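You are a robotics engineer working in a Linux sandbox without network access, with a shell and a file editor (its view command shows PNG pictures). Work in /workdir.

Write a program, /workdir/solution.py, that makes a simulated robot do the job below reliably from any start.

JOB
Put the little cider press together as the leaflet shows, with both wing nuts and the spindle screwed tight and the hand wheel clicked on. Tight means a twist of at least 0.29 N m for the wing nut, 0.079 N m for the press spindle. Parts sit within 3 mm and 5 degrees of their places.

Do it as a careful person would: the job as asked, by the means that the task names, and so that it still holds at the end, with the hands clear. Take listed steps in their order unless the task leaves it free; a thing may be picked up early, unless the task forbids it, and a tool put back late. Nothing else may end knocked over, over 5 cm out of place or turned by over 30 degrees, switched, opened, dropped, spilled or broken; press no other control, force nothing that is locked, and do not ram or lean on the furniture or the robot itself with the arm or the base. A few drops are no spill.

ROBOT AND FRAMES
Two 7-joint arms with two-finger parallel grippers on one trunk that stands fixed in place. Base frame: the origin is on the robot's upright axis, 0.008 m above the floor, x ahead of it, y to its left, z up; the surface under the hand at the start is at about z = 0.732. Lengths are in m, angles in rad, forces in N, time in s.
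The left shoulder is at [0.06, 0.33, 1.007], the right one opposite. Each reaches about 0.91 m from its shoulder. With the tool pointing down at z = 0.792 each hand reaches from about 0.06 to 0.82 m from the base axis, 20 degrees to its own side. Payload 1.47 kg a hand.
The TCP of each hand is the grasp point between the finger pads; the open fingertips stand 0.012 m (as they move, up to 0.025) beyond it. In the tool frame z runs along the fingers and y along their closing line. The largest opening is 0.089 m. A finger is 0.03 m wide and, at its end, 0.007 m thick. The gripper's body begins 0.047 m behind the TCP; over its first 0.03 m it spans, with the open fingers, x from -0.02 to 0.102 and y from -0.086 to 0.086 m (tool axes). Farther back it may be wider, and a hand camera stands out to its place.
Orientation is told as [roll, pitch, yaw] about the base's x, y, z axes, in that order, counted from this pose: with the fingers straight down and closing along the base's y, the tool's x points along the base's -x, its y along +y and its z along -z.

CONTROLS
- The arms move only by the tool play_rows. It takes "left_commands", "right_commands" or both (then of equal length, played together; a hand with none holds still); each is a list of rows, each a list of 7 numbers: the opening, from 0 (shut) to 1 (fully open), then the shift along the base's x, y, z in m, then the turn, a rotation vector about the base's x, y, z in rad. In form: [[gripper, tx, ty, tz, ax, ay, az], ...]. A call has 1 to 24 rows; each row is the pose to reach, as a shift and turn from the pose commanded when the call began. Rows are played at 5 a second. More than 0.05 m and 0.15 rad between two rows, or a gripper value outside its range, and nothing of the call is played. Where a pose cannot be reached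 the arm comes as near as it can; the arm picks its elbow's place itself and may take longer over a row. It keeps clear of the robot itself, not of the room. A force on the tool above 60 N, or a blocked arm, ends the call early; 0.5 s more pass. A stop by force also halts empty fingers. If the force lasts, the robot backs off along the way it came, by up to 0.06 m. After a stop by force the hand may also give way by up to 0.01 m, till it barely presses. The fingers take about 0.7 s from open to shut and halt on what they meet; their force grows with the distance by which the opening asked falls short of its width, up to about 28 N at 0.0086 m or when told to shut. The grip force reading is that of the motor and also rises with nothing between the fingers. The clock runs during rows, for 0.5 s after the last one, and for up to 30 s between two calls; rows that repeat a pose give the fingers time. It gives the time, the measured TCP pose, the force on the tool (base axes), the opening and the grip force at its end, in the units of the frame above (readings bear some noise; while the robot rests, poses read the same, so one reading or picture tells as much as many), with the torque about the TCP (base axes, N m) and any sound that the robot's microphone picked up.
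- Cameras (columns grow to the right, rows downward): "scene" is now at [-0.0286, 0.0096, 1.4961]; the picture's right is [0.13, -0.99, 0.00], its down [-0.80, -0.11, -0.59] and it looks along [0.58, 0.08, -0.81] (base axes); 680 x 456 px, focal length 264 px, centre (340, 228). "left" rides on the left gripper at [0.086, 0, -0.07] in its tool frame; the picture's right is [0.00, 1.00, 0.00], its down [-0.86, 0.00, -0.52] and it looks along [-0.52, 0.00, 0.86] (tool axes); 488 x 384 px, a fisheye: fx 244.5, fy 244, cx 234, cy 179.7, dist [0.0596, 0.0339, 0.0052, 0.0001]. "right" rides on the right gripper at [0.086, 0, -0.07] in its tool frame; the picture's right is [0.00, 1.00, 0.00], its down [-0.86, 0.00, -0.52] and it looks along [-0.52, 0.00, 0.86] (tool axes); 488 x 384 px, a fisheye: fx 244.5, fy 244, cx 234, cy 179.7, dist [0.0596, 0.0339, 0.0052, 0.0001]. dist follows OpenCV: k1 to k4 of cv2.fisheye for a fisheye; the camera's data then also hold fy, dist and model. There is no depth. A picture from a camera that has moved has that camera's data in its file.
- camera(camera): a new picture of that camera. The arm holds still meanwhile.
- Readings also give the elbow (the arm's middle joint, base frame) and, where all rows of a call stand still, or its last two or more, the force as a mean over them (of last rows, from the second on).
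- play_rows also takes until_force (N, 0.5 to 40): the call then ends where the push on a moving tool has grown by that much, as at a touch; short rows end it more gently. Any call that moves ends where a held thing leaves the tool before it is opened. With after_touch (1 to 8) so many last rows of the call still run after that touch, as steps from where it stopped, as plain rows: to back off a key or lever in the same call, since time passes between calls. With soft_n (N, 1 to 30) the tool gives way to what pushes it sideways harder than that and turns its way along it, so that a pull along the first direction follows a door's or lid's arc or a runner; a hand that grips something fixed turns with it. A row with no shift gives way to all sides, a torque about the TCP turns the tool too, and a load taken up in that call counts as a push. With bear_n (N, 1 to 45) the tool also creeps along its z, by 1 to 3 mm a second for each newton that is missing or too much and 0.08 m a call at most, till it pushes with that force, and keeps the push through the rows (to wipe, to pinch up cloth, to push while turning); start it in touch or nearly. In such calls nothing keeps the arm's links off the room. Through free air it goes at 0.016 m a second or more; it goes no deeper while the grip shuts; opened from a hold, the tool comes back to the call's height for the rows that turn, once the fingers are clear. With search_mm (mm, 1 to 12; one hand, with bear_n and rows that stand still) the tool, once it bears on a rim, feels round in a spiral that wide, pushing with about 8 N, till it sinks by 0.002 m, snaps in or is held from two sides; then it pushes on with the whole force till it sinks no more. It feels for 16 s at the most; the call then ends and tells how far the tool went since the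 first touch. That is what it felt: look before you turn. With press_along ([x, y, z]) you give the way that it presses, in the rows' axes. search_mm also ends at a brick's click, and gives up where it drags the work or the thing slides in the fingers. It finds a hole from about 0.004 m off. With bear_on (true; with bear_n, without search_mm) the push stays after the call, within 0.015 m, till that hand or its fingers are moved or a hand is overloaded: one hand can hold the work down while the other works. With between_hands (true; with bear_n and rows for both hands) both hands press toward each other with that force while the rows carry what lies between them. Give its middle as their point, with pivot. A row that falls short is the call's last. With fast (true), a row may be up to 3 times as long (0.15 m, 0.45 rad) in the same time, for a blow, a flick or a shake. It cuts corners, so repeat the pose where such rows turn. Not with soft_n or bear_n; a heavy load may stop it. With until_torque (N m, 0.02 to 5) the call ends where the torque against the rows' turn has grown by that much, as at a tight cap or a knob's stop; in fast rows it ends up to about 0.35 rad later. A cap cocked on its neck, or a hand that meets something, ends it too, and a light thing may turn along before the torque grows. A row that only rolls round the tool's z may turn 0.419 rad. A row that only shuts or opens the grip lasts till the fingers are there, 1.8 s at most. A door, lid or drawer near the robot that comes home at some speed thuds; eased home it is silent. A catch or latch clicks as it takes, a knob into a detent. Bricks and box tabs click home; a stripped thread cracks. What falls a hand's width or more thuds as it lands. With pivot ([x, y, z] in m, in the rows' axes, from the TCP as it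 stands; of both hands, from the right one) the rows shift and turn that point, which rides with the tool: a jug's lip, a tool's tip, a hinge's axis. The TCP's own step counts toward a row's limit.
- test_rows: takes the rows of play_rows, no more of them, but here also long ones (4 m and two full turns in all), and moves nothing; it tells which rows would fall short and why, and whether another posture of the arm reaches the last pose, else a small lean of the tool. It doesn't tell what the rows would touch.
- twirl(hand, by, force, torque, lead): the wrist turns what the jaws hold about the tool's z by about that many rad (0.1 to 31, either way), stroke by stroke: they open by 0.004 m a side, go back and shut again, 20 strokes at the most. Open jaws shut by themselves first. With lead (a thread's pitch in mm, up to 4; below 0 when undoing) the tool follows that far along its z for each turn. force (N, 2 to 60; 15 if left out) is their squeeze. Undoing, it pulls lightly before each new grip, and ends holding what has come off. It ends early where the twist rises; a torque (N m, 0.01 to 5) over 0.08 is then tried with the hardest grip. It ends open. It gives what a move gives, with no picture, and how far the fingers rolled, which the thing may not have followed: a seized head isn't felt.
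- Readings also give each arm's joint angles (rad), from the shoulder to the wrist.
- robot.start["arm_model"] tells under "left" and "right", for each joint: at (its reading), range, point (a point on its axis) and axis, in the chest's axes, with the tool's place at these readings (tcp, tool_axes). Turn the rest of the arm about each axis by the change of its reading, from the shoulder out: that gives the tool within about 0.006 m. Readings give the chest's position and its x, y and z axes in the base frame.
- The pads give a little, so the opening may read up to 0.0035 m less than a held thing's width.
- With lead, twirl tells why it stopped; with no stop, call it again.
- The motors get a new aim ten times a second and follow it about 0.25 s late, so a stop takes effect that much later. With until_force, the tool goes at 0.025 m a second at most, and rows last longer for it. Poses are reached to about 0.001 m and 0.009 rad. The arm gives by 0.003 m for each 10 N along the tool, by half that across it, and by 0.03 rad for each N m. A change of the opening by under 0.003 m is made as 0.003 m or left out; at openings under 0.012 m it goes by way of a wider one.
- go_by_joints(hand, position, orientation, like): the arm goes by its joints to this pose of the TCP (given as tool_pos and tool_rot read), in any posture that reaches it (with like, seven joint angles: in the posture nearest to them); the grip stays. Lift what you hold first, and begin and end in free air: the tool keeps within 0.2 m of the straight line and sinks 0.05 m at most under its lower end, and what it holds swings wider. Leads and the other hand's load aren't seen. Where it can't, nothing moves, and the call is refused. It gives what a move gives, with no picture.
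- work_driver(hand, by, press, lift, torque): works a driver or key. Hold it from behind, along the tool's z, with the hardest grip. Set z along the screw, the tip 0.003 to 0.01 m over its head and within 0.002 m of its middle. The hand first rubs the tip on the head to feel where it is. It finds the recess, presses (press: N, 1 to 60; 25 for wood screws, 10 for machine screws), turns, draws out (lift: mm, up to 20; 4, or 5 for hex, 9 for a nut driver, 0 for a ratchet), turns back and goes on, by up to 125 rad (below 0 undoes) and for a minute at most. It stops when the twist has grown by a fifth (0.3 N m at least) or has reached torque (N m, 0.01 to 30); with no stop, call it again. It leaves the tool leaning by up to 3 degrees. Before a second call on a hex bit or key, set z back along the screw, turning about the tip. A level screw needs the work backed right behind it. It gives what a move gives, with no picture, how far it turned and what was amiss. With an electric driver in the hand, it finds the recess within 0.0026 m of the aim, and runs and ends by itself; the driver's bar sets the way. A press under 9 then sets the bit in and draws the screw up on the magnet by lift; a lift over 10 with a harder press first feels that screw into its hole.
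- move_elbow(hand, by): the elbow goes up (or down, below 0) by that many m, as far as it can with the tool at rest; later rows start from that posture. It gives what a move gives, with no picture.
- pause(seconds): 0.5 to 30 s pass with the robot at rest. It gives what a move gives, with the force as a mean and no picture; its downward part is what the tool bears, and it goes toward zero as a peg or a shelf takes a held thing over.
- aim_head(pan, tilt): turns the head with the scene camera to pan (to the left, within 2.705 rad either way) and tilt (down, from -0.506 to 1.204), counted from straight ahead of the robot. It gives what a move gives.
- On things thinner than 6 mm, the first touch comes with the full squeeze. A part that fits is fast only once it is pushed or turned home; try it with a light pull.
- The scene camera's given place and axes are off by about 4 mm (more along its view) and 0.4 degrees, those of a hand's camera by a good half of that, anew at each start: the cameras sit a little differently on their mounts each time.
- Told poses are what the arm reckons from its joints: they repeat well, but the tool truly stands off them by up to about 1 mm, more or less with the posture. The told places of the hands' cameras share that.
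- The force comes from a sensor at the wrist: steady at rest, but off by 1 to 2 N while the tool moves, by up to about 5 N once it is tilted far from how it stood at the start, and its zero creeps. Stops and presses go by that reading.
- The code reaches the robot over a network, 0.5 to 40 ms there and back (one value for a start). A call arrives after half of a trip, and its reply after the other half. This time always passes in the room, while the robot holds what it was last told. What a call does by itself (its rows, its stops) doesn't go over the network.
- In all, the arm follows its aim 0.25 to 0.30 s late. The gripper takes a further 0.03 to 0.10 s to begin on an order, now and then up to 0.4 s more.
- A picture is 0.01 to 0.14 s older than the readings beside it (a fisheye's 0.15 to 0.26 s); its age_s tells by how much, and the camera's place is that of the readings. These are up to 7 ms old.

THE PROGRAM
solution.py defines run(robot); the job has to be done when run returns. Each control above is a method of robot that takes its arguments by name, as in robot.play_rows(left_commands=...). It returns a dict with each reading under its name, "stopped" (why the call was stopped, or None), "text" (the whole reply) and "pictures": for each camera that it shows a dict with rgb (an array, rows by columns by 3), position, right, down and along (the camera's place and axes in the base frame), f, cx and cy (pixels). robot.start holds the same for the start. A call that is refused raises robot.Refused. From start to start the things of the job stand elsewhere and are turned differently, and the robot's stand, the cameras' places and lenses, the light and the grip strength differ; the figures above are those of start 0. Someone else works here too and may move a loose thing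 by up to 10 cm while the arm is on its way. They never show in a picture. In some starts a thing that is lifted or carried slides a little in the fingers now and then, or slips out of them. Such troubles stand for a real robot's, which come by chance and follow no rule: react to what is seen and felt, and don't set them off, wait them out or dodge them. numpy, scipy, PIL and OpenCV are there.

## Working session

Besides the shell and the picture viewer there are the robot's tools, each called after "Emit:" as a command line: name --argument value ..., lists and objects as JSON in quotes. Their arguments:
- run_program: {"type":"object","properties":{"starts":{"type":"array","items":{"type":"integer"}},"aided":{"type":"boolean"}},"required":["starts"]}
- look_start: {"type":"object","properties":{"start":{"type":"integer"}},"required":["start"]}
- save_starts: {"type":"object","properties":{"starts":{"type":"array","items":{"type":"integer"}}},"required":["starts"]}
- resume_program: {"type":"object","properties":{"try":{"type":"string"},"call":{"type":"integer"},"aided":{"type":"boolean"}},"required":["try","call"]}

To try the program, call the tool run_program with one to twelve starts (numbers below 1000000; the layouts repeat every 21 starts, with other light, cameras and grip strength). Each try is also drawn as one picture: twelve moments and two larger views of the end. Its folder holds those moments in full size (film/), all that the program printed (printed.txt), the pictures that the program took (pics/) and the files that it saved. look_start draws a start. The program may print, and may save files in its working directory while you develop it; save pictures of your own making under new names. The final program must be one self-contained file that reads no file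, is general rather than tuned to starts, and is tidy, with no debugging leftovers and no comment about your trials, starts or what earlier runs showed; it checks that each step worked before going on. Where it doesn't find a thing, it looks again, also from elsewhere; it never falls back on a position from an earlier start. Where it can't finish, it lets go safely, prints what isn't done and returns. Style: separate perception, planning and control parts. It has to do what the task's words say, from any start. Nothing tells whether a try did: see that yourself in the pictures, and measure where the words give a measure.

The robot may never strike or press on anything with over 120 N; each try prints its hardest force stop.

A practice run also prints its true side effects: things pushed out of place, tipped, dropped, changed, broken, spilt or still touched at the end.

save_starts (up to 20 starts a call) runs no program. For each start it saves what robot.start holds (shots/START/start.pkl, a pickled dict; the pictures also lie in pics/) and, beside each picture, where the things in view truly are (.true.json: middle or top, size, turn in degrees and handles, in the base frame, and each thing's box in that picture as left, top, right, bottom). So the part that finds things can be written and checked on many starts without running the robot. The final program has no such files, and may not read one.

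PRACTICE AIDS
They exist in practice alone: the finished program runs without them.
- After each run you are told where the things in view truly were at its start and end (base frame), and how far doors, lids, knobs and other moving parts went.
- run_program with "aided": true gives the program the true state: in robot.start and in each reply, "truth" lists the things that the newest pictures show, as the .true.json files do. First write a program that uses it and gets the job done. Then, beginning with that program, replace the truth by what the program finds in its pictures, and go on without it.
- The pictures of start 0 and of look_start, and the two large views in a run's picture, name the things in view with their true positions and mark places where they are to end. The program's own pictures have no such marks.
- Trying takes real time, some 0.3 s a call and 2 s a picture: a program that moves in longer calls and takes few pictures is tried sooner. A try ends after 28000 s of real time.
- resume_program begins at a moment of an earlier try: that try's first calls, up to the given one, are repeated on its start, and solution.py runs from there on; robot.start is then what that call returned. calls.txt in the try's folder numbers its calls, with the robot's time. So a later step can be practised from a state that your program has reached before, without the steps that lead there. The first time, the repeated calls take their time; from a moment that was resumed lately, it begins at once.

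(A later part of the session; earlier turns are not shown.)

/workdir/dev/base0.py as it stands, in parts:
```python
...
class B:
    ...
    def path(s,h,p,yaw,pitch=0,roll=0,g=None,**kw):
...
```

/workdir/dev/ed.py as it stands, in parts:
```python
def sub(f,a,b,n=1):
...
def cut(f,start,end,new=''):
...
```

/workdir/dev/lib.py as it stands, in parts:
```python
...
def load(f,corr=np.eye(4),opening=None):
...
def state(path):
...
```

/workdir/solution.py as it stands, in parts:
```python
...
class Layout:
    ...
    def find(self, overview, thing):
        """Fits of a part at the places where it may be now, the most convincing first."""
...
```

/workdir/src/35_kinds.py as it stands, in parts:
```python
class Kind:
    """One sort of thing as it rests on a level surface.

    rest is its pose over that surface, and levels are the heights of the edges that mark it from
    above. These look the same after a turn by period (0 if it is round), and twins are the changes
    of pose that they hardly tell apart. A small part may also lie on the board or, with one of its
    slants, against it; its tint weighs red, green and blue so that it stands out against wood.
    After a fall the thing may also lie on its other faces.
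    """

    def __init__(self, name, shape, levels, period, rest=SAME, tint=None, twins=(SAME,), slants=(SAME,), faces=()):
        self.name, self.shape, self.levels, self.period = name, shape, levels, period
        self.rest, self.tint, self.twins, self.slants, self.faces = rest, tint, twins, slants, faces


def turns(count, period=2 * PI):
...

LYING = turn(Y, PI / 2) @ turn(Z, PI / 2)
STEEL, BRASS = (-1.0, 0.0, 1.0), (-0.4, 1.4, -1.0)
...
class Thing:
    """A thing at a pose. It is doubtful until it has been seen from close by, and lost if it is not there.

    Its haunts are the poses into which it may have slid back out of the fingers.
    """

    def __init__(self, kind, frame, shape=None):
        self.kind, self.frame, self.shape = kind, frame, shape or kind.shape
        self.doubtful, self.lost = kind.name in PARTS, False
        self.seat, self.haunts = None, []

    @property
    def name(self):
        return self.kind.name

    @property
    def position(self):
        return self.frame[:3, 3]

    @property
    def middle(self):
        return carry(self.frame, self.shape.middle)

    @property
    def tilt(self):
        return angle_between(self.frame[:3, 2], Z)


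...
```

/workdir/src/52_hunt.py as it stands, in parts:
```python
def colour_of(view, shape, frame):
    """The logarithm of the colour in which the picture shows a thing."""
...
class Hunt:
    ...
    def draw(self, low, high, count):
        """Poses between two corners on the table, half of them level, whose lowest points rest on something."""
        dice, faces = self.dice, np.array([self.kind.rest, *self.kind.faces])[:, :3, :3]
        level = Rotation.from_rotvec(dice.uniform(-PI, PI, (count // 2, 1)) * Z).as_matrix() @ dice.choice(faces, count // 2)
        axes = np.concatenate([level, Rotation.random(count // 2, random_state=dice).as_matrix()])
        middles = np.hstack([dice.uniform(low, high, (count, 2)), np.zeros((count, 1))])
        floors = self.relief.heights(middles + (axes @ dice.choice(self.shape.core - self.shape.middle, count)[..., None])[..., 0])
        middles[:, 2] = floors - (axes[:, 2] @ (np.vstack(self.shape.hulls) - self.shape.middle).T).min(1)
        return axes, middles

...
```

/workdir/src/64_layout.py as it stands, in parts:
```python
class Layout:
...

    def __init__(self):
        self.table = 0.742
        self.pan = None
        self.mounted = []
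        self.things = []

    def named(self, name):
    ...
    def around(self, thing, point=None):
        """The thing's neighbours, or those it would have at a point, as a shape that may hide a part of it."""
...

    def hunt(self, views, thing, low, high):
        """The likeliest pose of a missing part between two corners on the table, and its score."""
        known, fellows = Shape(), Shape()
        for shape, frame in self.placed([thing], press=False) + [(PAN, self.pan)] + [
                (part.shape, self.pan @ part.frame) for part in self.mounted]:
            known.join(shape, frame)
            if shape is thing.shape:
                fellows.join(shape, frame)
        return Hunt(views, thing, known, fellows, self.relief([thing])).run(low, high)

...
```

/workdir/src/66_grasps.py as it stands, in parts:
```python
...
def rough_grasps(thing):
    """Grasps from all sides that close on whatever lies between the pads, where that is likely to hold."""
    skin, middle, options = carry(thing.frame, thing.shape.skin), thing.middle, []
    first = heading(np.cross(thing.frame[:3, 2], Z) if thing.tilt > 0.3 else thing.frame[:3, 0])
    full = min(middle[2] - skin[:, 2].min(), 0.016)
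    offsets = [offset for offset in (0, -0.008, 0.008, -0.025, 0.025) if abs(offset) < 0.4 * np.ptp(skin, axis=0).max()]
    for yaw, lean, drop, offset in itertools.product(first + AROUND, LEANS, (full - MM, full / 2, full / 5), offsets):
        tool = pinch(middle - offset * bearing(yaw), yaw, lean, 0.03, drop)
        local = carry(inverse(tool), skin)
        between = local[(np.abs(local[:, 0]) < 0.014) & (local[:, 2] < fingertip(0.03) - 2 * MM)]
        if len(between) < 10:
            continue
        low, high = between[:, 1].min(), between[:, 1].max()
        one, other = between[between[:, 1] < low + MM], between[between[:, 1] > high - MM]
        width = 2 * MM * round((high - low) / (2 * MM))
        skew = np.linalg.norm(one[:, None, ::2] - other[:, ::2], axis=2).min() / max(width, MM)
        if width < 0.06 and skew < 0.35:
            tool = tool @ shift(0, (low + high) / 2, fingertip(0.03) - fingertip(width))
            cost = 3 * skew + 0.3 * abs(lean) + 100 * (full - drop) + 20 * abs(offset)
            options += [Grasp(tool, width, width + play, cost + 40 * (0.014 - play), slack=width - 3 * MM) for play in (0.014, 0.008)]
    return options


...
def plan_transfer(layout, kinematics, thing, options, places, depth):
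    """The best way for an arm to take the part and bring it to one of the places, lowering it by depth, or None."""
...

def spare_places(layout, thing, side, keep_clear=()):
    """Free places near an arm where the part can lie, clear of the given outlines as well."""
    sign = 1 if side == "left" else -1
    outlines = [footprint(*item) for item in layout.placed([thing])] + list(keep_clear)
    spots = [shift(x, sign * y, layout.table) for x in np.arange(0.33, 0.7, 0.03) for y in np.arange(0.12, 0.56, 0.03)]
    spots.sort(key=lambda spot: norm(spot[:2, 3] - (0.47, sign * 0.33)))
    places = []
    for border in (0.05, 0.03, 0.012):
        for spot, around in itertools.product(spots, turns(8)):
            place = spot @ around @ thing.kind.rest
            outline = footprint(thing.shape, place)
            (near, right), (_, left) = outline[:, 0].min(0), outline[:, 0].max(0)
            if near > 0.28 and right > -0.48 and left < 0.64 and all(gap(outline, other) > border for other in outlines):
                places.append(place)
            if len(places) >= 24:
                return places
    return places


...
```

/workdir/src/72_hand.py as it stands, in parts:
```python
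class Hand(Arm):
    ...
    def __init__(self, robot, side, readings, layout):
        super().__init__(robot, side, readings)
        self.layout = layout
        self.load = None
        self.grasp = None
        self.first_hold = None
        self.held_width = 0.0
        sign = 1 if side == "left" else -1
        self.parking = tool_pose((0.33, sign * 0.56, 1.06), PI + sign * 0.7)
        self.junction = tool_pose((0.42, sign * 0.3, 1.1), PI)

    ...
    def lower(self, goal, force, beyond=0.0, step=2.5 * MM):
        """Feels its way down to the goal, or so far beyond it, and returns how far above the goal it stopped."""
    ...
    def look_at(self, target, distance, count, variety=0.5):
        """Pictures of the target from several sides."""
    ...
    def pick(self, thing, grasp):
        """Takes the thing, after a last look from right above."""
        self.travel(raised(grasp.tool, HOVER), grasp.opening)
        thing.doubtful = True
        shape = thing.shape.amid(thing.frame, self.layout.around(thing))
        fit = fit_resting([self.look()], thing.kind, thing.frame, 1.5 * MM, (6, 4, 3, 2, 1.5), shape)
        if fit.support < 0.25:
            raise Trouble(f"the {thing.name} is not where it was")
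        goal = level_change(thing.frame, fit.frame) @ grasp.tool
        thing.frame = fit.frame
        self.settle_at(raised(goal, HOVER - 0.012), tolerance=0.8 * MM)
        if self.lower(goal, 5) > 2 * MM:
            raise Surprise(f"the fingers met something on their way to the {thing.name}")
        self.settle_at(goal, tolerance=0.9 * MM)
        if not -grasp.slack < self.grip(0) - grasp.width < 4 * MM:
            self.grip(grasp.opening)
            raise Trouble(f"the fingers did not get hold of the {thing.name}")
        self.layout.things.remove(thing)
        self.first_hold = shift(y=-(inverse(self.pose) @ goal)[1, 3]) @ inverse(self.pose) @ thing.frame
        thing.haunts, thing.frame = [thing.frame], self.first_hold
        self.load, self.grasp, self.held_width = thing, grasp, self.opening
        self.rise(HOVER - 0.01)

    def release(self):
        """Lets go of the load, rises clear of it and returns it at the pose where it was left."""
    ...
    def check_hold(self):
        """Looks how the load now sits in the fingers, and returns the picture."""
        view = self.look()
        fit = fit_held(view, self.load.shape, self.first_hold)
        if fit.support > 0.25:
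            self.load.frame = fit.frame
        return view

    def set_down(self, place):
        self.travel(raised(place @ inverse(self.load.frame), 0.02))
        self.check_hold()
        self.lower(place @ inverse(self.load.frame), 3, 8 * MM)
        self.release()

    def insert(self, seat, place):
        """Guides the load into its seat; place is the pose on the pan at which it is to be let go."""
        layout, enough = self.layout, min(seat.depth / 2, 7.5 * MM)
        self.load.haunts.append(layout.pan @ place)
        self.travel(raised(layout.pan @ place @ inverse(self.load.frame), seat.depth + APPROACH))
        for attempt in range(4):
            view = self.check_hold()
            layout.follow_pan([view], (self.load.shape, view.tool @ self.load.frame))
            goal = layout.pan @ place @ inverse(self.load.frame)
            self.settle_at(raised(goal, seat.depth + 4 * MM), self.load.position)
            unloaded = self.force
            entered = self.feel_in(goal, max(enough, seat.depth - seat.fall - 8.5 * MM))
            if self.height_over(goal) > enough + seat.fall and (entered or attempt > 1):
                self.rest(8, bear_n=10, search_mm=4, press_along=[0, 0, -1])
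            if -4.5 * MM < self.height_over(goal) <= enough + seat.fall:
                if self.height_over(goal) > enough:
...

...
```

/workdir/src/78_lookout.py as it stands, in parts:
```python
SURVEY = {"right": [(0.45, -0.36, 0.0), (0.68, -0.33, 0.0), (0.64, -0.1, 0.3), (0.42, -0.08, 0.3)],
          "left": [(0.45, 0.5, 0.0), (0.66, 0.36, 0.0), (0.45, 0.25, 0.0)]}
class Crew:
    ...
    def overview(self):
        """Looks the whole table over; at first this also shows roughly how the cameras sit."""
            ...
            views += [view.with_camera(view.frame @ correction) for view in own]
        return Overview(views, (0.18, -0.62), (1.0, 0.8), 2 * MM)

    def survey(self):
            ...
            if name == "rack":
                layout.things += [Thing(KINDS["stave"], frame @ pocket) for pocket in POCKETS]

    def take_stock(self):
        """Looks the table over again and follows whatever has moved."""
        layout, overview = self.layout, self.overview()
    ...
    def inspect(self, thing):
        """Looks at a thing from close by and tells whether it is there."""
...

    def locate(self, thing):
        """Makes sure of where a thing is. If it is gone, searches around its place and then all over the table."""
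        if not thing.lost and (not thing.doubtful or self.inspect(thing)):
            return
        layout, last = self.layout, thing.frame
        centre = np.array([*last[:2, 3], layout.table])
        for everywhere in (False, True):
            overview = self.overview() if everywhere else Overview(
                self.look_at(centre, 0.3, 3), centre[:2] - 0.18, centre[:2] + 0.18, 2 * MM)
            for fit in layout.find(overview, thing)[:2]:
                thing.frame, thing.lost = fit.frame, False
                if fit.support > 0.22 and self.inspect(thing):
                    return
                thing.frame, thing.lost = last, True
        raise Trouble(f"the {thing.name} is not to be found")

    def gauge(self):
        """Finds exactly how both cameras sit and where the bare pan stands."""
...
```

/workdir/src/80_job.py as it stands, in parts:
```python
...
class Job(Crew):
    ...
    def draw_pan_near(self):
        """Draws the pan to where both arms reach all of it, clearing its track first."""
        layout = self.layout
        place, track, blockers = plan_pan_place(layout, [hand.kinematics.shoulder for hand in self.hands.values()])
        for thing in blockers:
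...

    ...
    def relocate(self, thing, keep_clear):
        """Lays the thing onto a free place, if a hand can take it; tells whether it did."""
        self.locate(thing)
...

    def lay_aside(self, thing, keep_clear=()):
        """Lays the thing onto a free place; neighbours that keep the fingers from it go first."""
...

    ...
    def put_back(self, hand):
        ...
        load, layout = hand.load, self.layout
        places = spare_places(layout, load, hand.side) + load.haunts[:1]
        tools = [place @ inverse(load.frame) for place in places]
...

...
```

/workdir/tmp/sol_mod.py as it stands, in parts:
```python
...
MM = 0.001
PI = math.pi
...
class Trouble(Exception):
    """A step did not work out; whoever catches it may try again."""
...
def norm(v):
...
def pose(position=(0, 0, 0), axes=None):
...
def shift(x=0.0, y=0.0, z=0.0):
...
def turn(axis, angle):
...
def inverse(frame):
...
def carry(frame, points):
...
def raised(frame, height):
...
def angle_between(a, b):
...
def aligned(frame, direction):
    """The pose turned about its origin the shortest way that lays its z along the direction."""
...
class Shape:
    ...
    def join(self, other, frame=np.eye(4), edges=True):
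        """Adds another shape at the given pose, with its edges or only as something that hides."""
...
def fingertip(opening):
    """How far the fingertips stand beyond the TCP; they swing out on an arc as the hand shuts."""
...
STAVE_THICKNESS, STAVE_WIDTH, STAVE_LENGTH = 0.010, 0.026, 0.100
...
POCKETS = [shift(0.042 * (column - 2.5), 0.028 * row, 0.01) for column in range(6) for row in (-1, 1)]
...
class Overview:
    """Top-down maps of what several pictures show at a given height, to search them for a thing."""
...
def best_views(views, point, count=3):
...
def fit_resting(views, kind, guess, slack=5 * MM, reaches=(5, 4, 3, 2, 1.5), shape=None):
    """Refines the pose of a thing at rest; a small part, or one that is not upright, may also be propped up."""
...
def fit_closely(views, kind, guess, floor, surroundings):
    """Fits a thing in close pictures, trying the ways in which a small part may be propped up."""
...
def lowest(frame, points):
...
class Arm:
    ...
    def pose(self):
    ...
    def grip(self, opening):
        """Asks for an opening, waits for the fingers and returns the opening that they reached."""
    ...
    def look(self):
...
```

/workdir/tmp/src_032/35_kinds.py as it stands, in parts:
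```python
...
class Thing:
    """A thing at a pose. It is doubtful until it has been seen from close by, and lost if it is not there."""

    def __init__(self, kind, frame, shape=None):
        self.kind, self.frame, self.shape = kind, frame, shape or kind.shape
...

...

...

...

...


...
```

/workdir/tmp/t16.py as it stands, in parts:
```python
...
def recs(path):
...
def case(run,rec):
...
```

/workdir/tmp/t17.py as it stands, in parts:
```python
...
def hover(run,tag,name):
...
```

```bash
cd /workdir && cat > tmp/e.py <<'E'
import sys; sys.path.insert(0,'dev')
from ed import *
f='src/52_hunt.py'
sub(f,'''        middles = np.hstack([dice.uniform(low''','''        axes[axes[:, 2, 2] < -0.55] *= (1, -1, -1)
        middles = np.hstack([dice.uniform(low''')
sub(f,'half of them level, whose lowest','half of them level and none upside down, whose lowest')
cut('src/78_lookout.py','    def locate(','    def gauge(','''    def locate(self, thing):
        """Makes sure of where a thing is. If it is gone, searches around its place and then all over the table."""
        if not thing.lost and (not thing.doubtful or self.inspect(thing)):
            return
        layout, centre = self.layout, np.array([*thing.middle[:2], self.layout.table + 0.03])
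        frame, score = layout.hunt(self.look_at(centre, 0.28, 3), thing, centre[:2] - 0.18, centre[:2] + 0.18)
        if score < 0.45:
            frame, score = max((frame, score), layout.hunt(self.overview().views, thing, *AREA), key=lambda find: find[1])
        if score > 0.25:
            middle = carry(frame, thing.shape.middle)
            views = self.look_at(middle, thing.kind.distance, 3)
            frame, score = layout.hunt(views, thing, middle[:2] - 0.03, middle[:2] + 0.03)
            if score > 0.25 and layout.refit(views, thing, frame):
                return
        raise Trouble(f"the {thing.name} is not to be found")

''')
cut('src/78_lookout.py','        layout = self.layout\n        views = self.look_at(thing.middle, 0.19','    def locate(','''        return self.layout.refit(self.look_at(thing.middle, thing.kind.distance, 2), thing, thing.frame)

''')
sub('src/78_lookout.py','Overview(views, (0.18, -0.62), (1.0, 0.8), 2 * MM)','Overview(views, *AREA, 2 * MM)')
sub('src/78_lookout.py','SURVEY = {','AREA = (0.18, -0.62), (1.0, 0.8)\nSURVEY = {')
sub('src/78_lookout.py','''for pocket in POCKETS]
''','''for pocket in POCKETS]
        for thing in layout.things[1:]:
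            thing.colour = colour_of(best_views(overview.views, thing.middle)[0], thing.shape, thing.frame)
''')
sub('src/64_layout.py','''    def hunt(''','''    def refit(self, views, thing, guess):
        """Fits a loose thing in close pictures and tells whether it is there."""
        fit = fit_closely(views, thing.kind, guess, self.table, self.around(thing, guess[:3, 3]))
        thing.lost = fit.support < 0.3
        if not thing.lost:
            flipped = thing.name == "stave" and fit.frame[2, 2] < 0
            thing.frame, thing.doubtful = fit.frame @ END_OVER_END if flipped else fit.frame, False
        return not thing.lost

    def hunt(''')
sub('src/35_kinds.py','''LYING = turn''','''END_OVER_END = shift(z=STAVE_LENGTH) @ turn(Y, PI)
LYING = turn''')
sub('src/35_kinds.py','''twins, slants, faces
''','''twins, slants, faces
        self.distance = 0.19 if tint else 0.26
''')
sub('src/35_kinds.py','''on its other faces.''','''on its other faces. It is best looked at from its distance.''')
cut('src/35_kinds.py','''    """A thing at a pose.''','    def __init__','''    """A thing at a pose. It is doubtful until it has been seen from close by, and lost if it is not there."""

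''')
sub('src/35_kinds.py','self.seat, self.haunts = None, []','self.seat, self.colour = None, None')
f='src/72_hand.py'
sub(f,'''        self.load.haunts.append(layout.pan @ place)
''','')
sub(f,'thing.haunts, thing.frame = [thing.frame], self.first_hold','self.taken_from, thing.frame = thing.frame, self.first_hold')
sub(f,'''        self.first_hold = None
''','''        self.taken_from = None
        self.first_hold = None
''')
cut(f,'        fit = fit_resting([self.look()], thing.kind','        goal = level_change','''        view = self.look()
        fit = fit_resting([view], thing.kind, thing.frame, 1.5 * MM, (6, 4, 3, 2, 1.5), shape)
        if fit.support < 0.25:
            thing.lost = True
            raise Trouble(f"the {thing.name} is not where it was")
''')
sub(f,'''            self.grip(grasp.opening)
            raise Trouble(f"the fingers did not get hold of the {thing.name}")
''','''            self.grip(grasp.opening)
            thing.lost = True
            raise Trouble(f"the fingers did not get hold of the {thing.name}")
        thing.colour = colour_of(view, thing.shape, thing.frame)
''')
cut(f,'        self.lower(place @ inverse(self.load.frame), 3, 8 * MM)','    def insert','''        goal = place @ inverse(self.load.frame)
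        if self.lower(goal, 4, 8 * MM) > 3 * MM:
            self.lower(goal, 6, 8 * MM)
        thing = self.release()
        thing.frame = raised(thing.frame, place[2, 3] - thing.position[2])

''')
sub('src/80_job.py','load.haunts[:1]','[hand.taken_from]')
sub('src/80_job.py','spare_places(layout, load, hand.side)','spare_places(layout, load, load.kind.rest, (), hand.side)')
cut('src/80_job.py','''        """Lays the thing onto a free place, if a hand''','    def lay_aside','''        """Lays the thing onto a free place, the right way up if it can; tells whether a hand could take it."""
        self.locate(thing)
        for options, rest in ((grasps, thing.kind.rest), (rough_grasps, thing.kind.rest), (rough_grasps, as_it_lies(thing))):
            hand, plan = self.plan(thing, options(thing), functools.partial(spare_places, self.layout, thing, rest, keep_clear), 0.01)
            if plan:
                hand.pick(thing, plan.grasp)
                hand.set_down(plan.place)
                return True
        return False

''')
f='src/66_grasps.py'
sub(f,'''def spare_places(layout, thing, side, keep_clear=()):
    """Free places near an arm where the part can lie, clear of the given outlines as well."""''','''def as_it_lies(thing):
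    """The level pose over the table that is nearest to how the thing lies now."""
    axis = thing.frame[:3, 2]
    frame = aligned(pose(axes=thing.frame[:3, :3]), axis * (1, 1, 0) if abs(axis[2]) < 0.7 else axis * Z)
    return raised(frame, -lowest(frame, thing.shape.skin))


def spare_places(layout, thing, rest, keep_clear, side):
    """Free places near an arm where the part can rest in that way, clear of the given outlines as well."""''')
sub(f,'place = spot @ around @ thing.kind.rest','place = spot @ around @ rest')
sub(f,'''        if len(between) < 10:
            continue
''','''        inner = between[(np.abs(between[:, 0]) < 0.009) & (between[:, 2] < fingertip(0.03) - 4.5 * MM)]
        if len(inner) < 8 or np.ptp(inner[:, 1]) < np.ptp(between[:, 1]) - 1.2 * MM:
            continue
''')
E
python3 tmp/e.py; cat > tmp/t20.py <<'E'
import sys; sys.path.insert(0,'/workdir/tmp'); sys.path.insert(0,'/workdir/dev')
from t17 import *
def plans(L,K,t):
    for nm,options, rest in (('exact',grasps, t.kind.rest), ('rough',rough_grasps, t.kind.rest), ('lies',rough_grasps, as_it_lies(t))):
        for side in (("left", "right") if t.position[1] > 0 else ("right", "left")):
            o=options(t); p=plan_transfer(L,K[side],t,o,spare_places(L,t,rest,(),side),.01)
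            if p:
                h=inverse(p.grasp.tool)@t.frame
                return ' '.join(map(str,(nm,side,'w %.0f o %.0f cost %.1f score %.1f'%(p.grasp.width*1000,p.grasp.opening*1000,p.grasp.cost,p.score),'mid',(carry(h,t.shape.middle)*1000).round(),'axis',h[:3,2],'tilts %.0f %.0f'%tuple(np.degrees(angle_between(f[:3,2],-Z)) for f in (p.grasp.tool,p.place@inverse(h))))))
if __name__=='__main__':
  for run in sys.argv[1:]:
    run=run.split('/')[-1]; K=state(sorted(glob.glob(f'/workdir/runs/{run}/state*.pk'))[1][14:])[1]
    for rec in recs(f'/workdir/runs/{run}/finds.pk'):
        L,t,vs,c,T=case(run,rec); hv,fr=hover(run,rec[0][0],t.name); t.colour=colour_of(hv,t.shape,fr)
        if len(vs)>4: continue
        f,s=L.hunt(vs,t,c,c+.36); ok=L.refit(vs,t,f)
        print(run,rec[0][0],'%.2f d%.0f'%(s,norm(t.middle-T['centre'])*1000),ok and plans(L,K,t),flush=True)
  L,K,s=state('032_start39/state0746.pk'); print(plans(L,K,L.named('nut')[0]))
E
python3 tmp/t20.py runs/034_*
```

```text
034_start35 v0233l 0.67 d7 rough left w 10 o 24 cost 0.6 score 3.7 mid [ 0. -2. 13.] axis [ 0.99 -0.   -0.16] tilts 9 81
034_start35 v0301l 0.88 d2 rough left w 26 o 40 cost 0.4 score 5.0 mid [ 9.  0. 21.] axis [ 0.95 -0.   -0.3 ] tilts 17 72
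034_start35 v0366l 0.72 d1 lies left w 10 o 24 cost 0.6 score 4.6 mid [25.  0. 12.] axis [ 1.   -0.   -0.01] tilts 0 1
034_start37 v0216l 0.26 d1 rough left w 12 o 26 cost 2.7 score 2.0 mid [ 9. -2. 37.] axis [ 0.47 -0.08 -0.88] tilts 34 29
034_start40 v0152l 0.60 d5 None
034_start42 v0195l 0.64 d1 rough left w 26 o 34 cost 1.3 score 3.8 mid [-12.   0.  23.] axis [1.   0.   0.02] tilts 9 91
034_start43 v0152l 0.54 d1 None
034_start45 v0117l 0.68 d1 lies left w 26 o 34 cost 0.9 score 3.8 mid [-16.  -1.  19.] axis [-0.99  0.   -0.15] tilts 9 9
034_start45 v0169l 0.41 d322 False
None
```

```bash
cd /workdir && wc -l src/*.py
```

```text
   147 src/10_geometry.py
   149 src/20_shapes.py
   141 src/30_models.py
   113 src/35_kinds.py
    84 src/40_view.py
    90 src/45_fit.py
   210 src/50_search.py
   119 src/52_hunt.py
    80 src/60_kinematics.py
   115 src/62_routes.py
    98 src/64_layout.py
   301 src/66_grasps.py
   124 src/70_control.py
   288 src/72_hand.py
   101 src/78_lookout.py
   218 src/80_job.py
  2378 total
```

```bash
cd /workdir && cat src/66_grasps.py
```

```text
class Grasp:
    """A way to take a part: the tool's pose, the width between the pads, and the openings before and after.

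    The pads may close further than that width by its slack.
    """

    def __init__(self, tool, width, opening, cost=0.0, release=None, slack=4 * MM):
        self.tool, self.width, self.opening, self.cost = tool, width, opening, cost
        self.release, self.slack = release or opening, slack


def pinch(point, yaw, lean, width, drop, offset=0.0):
    """The tool pose at which the pads close on the point, their lowest corner drop below it."""
    sin, cos = abs(math.sin(lean)), math.cos(lean)
    inset = min(0.015, 1.5 * drop / (cos + 1.5 * sin))
    depth = (drop - inset * sin) / cos
    return tool_pose(point, yaw, lean) @ shift(np.sign(lean) * (0.015 - inset) + offset, 0, depth - fingertip(width))


AROUND = np.arange(24) * PI / 12


def round_grasps(frame, height, width, drops, leans):
    return [Grasp(frame @ pinch((0, 0, height), yaw, lean, width, drop), width, width + 0.018,
                  abs(lean) + 100 * (drops[0] - drop))
            for yaw in AROUND for lean in leans for drop in drops]


def stave_grasps(frame):
    return [Grasp(frame @ pinch((0, 0, 0.092), yaw, lean, STAVE_THICKNESS, 0.014, offset), STAVE_THICKNESS, 0.024,
                  0.8 * abs(lean) + 30 * abs(offset), release=0.016)
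            for yaw in (PI / 2, -PI / 2) for lean in (-0.2, -0.1, 0, 0.1, 0.2, 0.3, 0.4)
            for offset in np.array([-12, -8, -4, -2, 0, 2, 4, 8, 12]) * MM]


def hoop_grasps(frame):
    return [Grasp(frame @ around @ pinch((0.0685, 0, 0.016), yaw, 0, 0.016, 0.008), 0.016, 0.034, release=0.026)
            for around in turns(12) for yaw in (PI / 2, -PI / 2)]


def beam_grasps(frame):
    return [Grasp(frame @ pinch((0, 0, 0.012), yaw, lean, BEAM_WIDTH, drop), BEAM_WIDTH, opening,
                  2 * abs(lean) + 100 * (0.0105 - drop) + 20 * (0.048 - opening))
            for yaw in (0, PI) for lean in (0, 0.15, 0.3) for drop in (0.0105, 0.007) for opening in (0.048, 0.038)]


LEANS = (-0.45, -0.3, -0.15, 0, 0.15, 0.3, 0.45, 0.6, 0.75, 0.9)


def lying_grasps(point, direction, width, drops, openings, leans=LEANS):
    """Grasps of a lying part, the fingers closing level and square to the direction."""
    return [Grasp(pinch(point, heading(direction) + side, lean, width, drop, offset), width, opening,
                  0.5 * abs(lean) + 100 * (drops[0] - drop) + 50 * abs(offset) + 40 * (openings[0] - opening))
            for side in (0, PI) for lean in leans
            for drop in drops for opening in openings for offset in ((0, -8 * MM, 8 * MM) if lean == 0 else (0,))]


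def nut_grasps(frame):
    """A lying nut is held by both wing tips; if one of them is down, the fingers scrape the table."""
    dip = abs(frame[2, 0]) * NUT_SPAN / 2
    tips, across = carry(frame, (0, 0, 0.017)) - dip * Z, np.cross(frame[:3, 0], Z)
    drops, leans = ([0.0078, 0.005], LEANS) if dip < 3 * MM else ([0.004, 0.003, 0.002, 0.001], [0])
    return lying_grasps(tips, across, NUT_SPAN * norm(frame[:2, 0]), drops, [0.06, 0.054], leans)


def rough_grasps(thing):
    """Grasps from all sides that close on whatever lies between the pads, where that is likely to hold."""
    skin, middle, options = carry(thing.frame, thing.shape.skin), thing.middle, []
    first = heading(np.cross(thing.frame[:3, 2], Z) if thing.tilt > 0.3 else thing.frame[:3, 0])
    full = min(middle[2] - skin[:, 2].min(), 0.016)
    offsets = [offset for offset in (0, -0.008, 0.008, -0.025, 0.025) if abs(offset) < 0.4 * np.ptp(skin, axis=0).max()]
    for yaw, lean, drop, offset in itertools.product(first + AROUND, LEANS, (full - MM, full / 2, full / 5), offsets):
        tool = pinch(middle - offset * bearing(yaw), yaw, lean, 0.03, drop)
        local = carry(inverse(tool), skin)
        between = local[(np.abs(local[:, 0]) < 0.014) & (local[:, 2] < fingertip(0.03) - 2 * MM)]
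        inner = between[(np.abs(between[:, 0]) < 0.009) & (between[:, 2] < fingertip(0.03) - 4.5 * MM)]
        if len(inner) < 8 or np.ptp(inner[:, 1]) < np.ptp(between[:, 1]) - 1.2 * MM:
            continue
        low, high = between[:, 1].min(), between[:, 1].max()
        one, other = between[between[:, 1] < low + MM], between[between[:, 1] > high - MM]
        width = 2 * MM * round((high - low) / (2 * MM))
        skew = np.linalg.norm(one[:, None, ::2] - other[:, ::2], axis=2).min() / max(width, MM)
        if width < 0.06 and skew < 0.35:
            tool = tool @ shift(0, (low + high) / 2, fingertip(0.03) - fingertip(width))
            cost = 3 * skew + 0.3 * abs(lean) + 100 * (full - drop) + 20 * abs(offset)
            options += [Grasp(tool, width, width + play, cost + 40 * (0.014 - play), slack=width - 3 * MM) for play in (0.014, 0.008)]
    return options


def grasps(thing):
    """The ways to take a part so that it sits exactly enough in the fingers to be mounted."""
    frame = thing.frame
    if thing.name == "plate":
        return round_grasps(frame, 0.014, 0.016, [0.007], [0, 0.25])
    if thing.name == "ram":
        return round_grasps(frame, 0.105, 0.025, [0.018], [0, 0.2, 0.4])
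    if thing.name == "wheel":
        return round_grasps(frame, 0.011, 2 * WHEEL_RADIUS, [0.0095, 0.006], [0, 0.25, 0.5, 0.7])
    if thing.name == "spindle":
        return lying_grasps(carry(frame, (0, 0, 0.008)), frame[:3, 2], 0.0288, [0.0125, 0.009, 0.004], [0.046, 0.038])
    return {"stave": stave_grasps, "hoop": hoop_grasps, "beam": beam_grasps, "nut": nut_grasps}[thing.name](frame)


HOVER, APPROACH = 0.04, 0.012


def load_points(opening, shape=None, hold=None):
    """Points all over the hand and what it holds, in the tool frame."""
    points = hand_points(round(opening, 3))
    return points if shape is None else np.vstack([points, carry(hold, np.vstack([shape.points, *shape.hulls]))])


def grasp_room(relief, tools, openings):
    """The gap that the hand leaves at each tool pose, with the opening that belongs to it."""
    room = np.zeros(len(tools))
    for opening in set(openings):
        chosen = np.array(openings) == opening
        room[chosen] = relief.room(np.array(tools)[chosen], load_points(opening), -0.4 * MM)
    return room


def rate(room, ease):
    """How good a tool pose is that leaves the given gap and lets the arm work with the given ease."""
    return np.where((room >= 0) & (ease > 0), 1.5 * np.sqrt(np.clip(room / 0.0075, 0, 1)) + 2 * np.minimum(ease, 0.45), -99)


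class Transfer:
    """A plan to take a part with a grasp and to bring it to a place."""

    def __init__(self, thing, grasp, place, score):
        self.thing, self.grasp, self.place, self.score = thing, grasp, place, score


def rate_grasps(layout, kinematics, thing, options):
    tools = [grasp.tool for grasp in options]
    room = np.minimum(grasp_room(layout.relief(), tools, [grasp.opening for grasp in options]),
                      grasp_room(layout.relief([thing]), tools, [grasp.width for grasp in options]))
    ease = np.minimum(kinematics.ease(tools), kinematics.ease([raised(tool, HOVER + 0.02) for tool in tools]))
    return rate(room, ease) - [grasp.cost for grasp in options]


def rate_places(relief, kinematics, tools, openings, depth):
    """Rates tool poses at which a part is let go; the camera should look down on the work."""
    tools, openings = np.array(tools), np.array(openings)
    ease, room = kinematics.ease(tools), np.full(len(tools), -1.0)
    ease[ease > 0] = np.minimum(ease[ease > 0], kinematics.ease([raised(tool, depth + 0.03) for tool in tools[ease > 0]]))
    room[ease > 0] = grasp_room(relief, tools[ease > 0], list(openings[ease > 0]))
    return rate(room, ease) + 1.5 * np.minimum(tools[:, 2, 0] - tools[:, 2, 2], 1.0)


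def plan_transfer(layout, kinematics, thing, options, places, depth):
    """The best way for an arm to take the part and bring it to one of the places, lowering it by depth, or None."""
    scores = rate_grasps(layout, kinematics, thing, options)
    numbers = [i for i in np.argsort(-scores) if scores[i] > -9]
    pairs = list(itertools.product(numbers[:70], places))
    if not pairs:
        return None
    relief, to_part = layout.relief([thing]), inverse(thing.frame)
    tools = [place @ to_part @ options[i].tool for i, place in pairs]
    totals = rate_places(relief, kinematics, tools, [options[i].release for i, _ in pairs], depth)
    totals += [scores[i] for i, _ in pairs]
    for best in np.argsort(-totals)[:12]:
        number, place = pairs[best]
        if totals[best] < -9:
            break
        start, goal = raised(options[number].tool, HOVER), raised(tools[best], depth + APPROACH)
        points = load_points(options[number].width, thing.shape, inverse(options[number].tool) @ thing.frame)
        try:
            plan_route(kinematics, relief, start, kinematics.postures([start])[0][0, 6], goal, points)
        except Trouble:
            continue
        return Transfer(thing, options[number], place, totals[best])
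    return None


def plan_turning(kinematics, home, thread):
    """The best upright tool pose for screwing a part down to its home, and its score."""
    centre = home[:3, 3] + Z * (thread.height + fingertip(0.024))
    tools = [tool_pose(centre, heading((home @ around)[:3, 0])) for around in turns(thread.count)]
    angles, ease = kinematics.postures(tools)
    scores = np.where(ease > 0, np.minimum(ease, 0.5) - 0.1 * np.abs(kinematics.roll_sense * angles[:, 6] + 1.9), -99)
    return tools[int(np.argmax(scores))], scores.max()


def plan_righting(layout, kinematics, stave):
    """A loose grasp around a stave's top, and around the hoop if that is on, which stands the stave up; or None."""
    hooped = any(part.name == "hoop" for part in layout.mounted)
    middle, width, opening = (0.0027, 0.0175, 0.038) if hooped else (0, 0.012, 0.034)
    options = list(itertools.product((PI / 2, -PI / 2), np.arange(-0.4, 0.55, 0.05), (0, -3 * MM, 3 * MM)))
    tools = [layout.pan @ stave.seat.frame @ pinch((middle, 0, 0.094), yaw, lean, width, 0.01, offset)
             for yaw, lean, offset in options]
    scores = rate_places(layout.relief(), kinematics, tools, [opening] * len(tools), 0.01)
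    best = int(np.argmax(scores - [2 * abs(lean) + 100 * abs(offset) for _, lean, offset in options]))
    return Grasp(tools[best], width, opening) if scores[best] > -9 else None


def footprint(shape, frame):
    """The convex outline of a shape from above."""
    return cv2.convexHull(carry(frame, np.vstack(shape.hulls))[:, :2].astype(np.float32))


def gap(outline, other):
    """The distance between two convex outlines; zero if they overlap."""
    if cv2.intersectConvexConvex(outline, other)[0] > 0:
        return 0.0
    return min(abs(cv2.pointPolygonTest(a, tuple(map(float, corner)), True))
               for a, b in ((outline, other), (other, outline)) for corner in b[:, 0])


def neighbours(layout, thing):
    """The loose parts close to the thing, the closest first."""
    outline = footprint(thing.shape, thing.frame)
    gaps = {other: gap(outline, footprint(other.shape, other.frame))
            for other in layout.things if other.name in PARTS and other is not thing and not other.lost}
    return [other for other in sorted(gaps, key=gaps.get) if gaps[other] < 0.06]


def as_it_lies(thing):
    """The level pose over the table that is nearest to how the thing lies now."""
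    axis = thing.frame[:3, 2]
    frame = aligned(pose(axes=thing.frame[:3, :3]), axis * (1, 1, 0) if abs(axis[2]) < 0.7 else axis * Z)
    return raised(frame, -lowest(frame, thing.shape.skin))


def spare_places(layout, thing, rest, keep_clear, side):
    """Free places near an arm where the part can rest in that way, clear of the given outlines as well."""
    sign = 1 if side == "left" else -1
    outlines = [footprint(*item) for item in layout.placed([thing])] + list(keep_clear)
    spots = [shift(x, sign * y, layout.table) for x in np.arange(0.33, 0.7, 0.03) for y in np.arange(0.12, 0.56, 0.03)]
    spots.sort(key=lambda spot: norm(spot[:2, 3] - (0.47, sign * 0.33)))
    places = []
    for border in (0.05, 0.03, 0.012):
        for spot, around in itertools.product(spots, turns(8)):
            place = spot @ around @ rest
            outline = footprint(thing.shape, place)
            (near, right), (_, left) = outline[:, 0].min(0), outline[:, 0].max(0)
            if near > 0.28 and right > -0.48 and left < 0.64 and all(gap(outline, other) > border for other in outlines):
                places.append(place)
            if len(places) >= 24:
                return places
    return places


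def viewpoints(layout, kinematics, now, target, distance, count, variety=0.5):
    """Tool poses from which the hand's camera sees the target well, each from another side."""
    sight = carry(turn(Y, -0.42), Z * distance) + (0.086, 0, -0.07)
    options = np.array([tool_pose(target, yaw, lean) @ pose(-sight - Z * extra)
                        for yaw in AROUND for lean in (0.0, 0.2, 0.4, 0.6, 0.8) for extra in (0, 0.04, 0.08, 0.14)])
    eyes = options[:, :3, :3] @ (0.086, 0, -0.07) + options[:, :3, 3] - target
    points = np.vstack([load_points(opening) for opening in (0, FULL_OPENING / 2, FULL_OPENING)])
    room = layout.relief().room(options, points, 0.025)
    scores = rate(room - 0.015, kinematics.ease(options)) + 2 * unit(eyes)[:, 2]
    scores += 0.3 * options[:, :3, 1] @ now[:3, 1] - 3 * np.linalg.norm(eyes, axis=1) / distance
    chosen = []
    while len(chosen) < count and scores.max() > -50:
        best = int(np.argmax(scores))
        chosen.append(options[best])
        scores -= 1.5 * np.exp(-np.sum((unit(eyes) - unit(eyes[best])) ** 2, 1) / 0.45 ** 2)
        scores -= variety * np.exp(-np.sum((options[:, :3, 1] - options[best, :3, 1]) ** 2, 1))
    return chosen


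def plan_pan_place(layout, shoulders):
    """Where to draw the pan so that both arms reach all of it; also its track and the parts that lie in it."""
    now, shape = layout.pan, layout.press()
    outlines = [(thing, footprint(thing.shape, thing.frame)) for thing in layout.things]
    here, best = footprint(shape, now), None
    spots = [now[:2, 3], *itertools.product(np.arange(0.44, 0.6, 0.015), np.arange(-0.075, 0.1, 0.015))]
    for spot in spots:
        place = pose((*spot, now[2, 3]), now[:3, :3])
        way = norm(place[:3, 3] - now[:3, 3])
        track = cv2.convexHull(np.vstack([here, footprint(shape, place)]))
        leaving = cv2.convexHull(np.vstack([footprint(shape, moved(now, (place - now)[:3, 3] * 0.2)), footprint(shape, place)]))
        posts = carry(place, [(-POST_OFFSET, 0, 0), (POST_OFFSET, 0, 0)])[:, :2]
        blockers = [thing for thing, outline in outlines
                    if way > 0 and gap(leaving, outline) < min(0.012, gap(here, outline) + MM)
                    or thing.name in PARTS and np.linalg.norm(posts - thing.position[:2], axis=1).min() < 0.1]
        stretch = max(norm(place[:2, 3] - shoulder[:2]) for shoulder in shoulders)
        cost = (12 * max(0.0, stretch - 0.56) + way + 0.25 * (way > 0)
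                + sum(0.6 if thing.name in PARTS else 20 for thing in blockers))
        if best is None or cost < best[0]:
            best = cost, place, track, blockers
    return best[1:]


def plan_drag(layout, kinematics, place):
    """The first and last tool pose for drawing the pan by its ring with shut fingers, and a score."""
    start, end = layout.pan[:3, 3], place[:3, 3]
    ahead = unit(end - start)
    angles = list(itertools.product(AROUND, (0.0, 0.2)))
    firsts = [pinch(start + 0.02 * ahead + Z * RING_TOP, yaw, lean, 0, 0.013) for yaw, lean in angles]
    lasts = [moved(first, end - start + 0.022 * ahead) for first in firsts]
    room = np.minimum(layout.relief().room(firsts, load_points(0)), layout.relief(press=False).room(lasts, load_points(0)))
    ease = np.min([kinematics.ease(tools) for tools in (firsts, lasts, [raised(tool, 0.12) for tool in firsts])], axis=0)
    scores = rate(room, ease) + [abs(bearing(yaw) @ ahead) - 2 * lean for yaw, lean in angles]
    for best in np.argsort(-scores)[:12]:
        if scores[best] > -9 and kinematics.follows(straight(firsts[best], lasts[best]), kinematics.postures([firsts[best]])[0][0, 6]):
            return scores[best], firsts[best], lasts[best]
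    return -99, None, None
```

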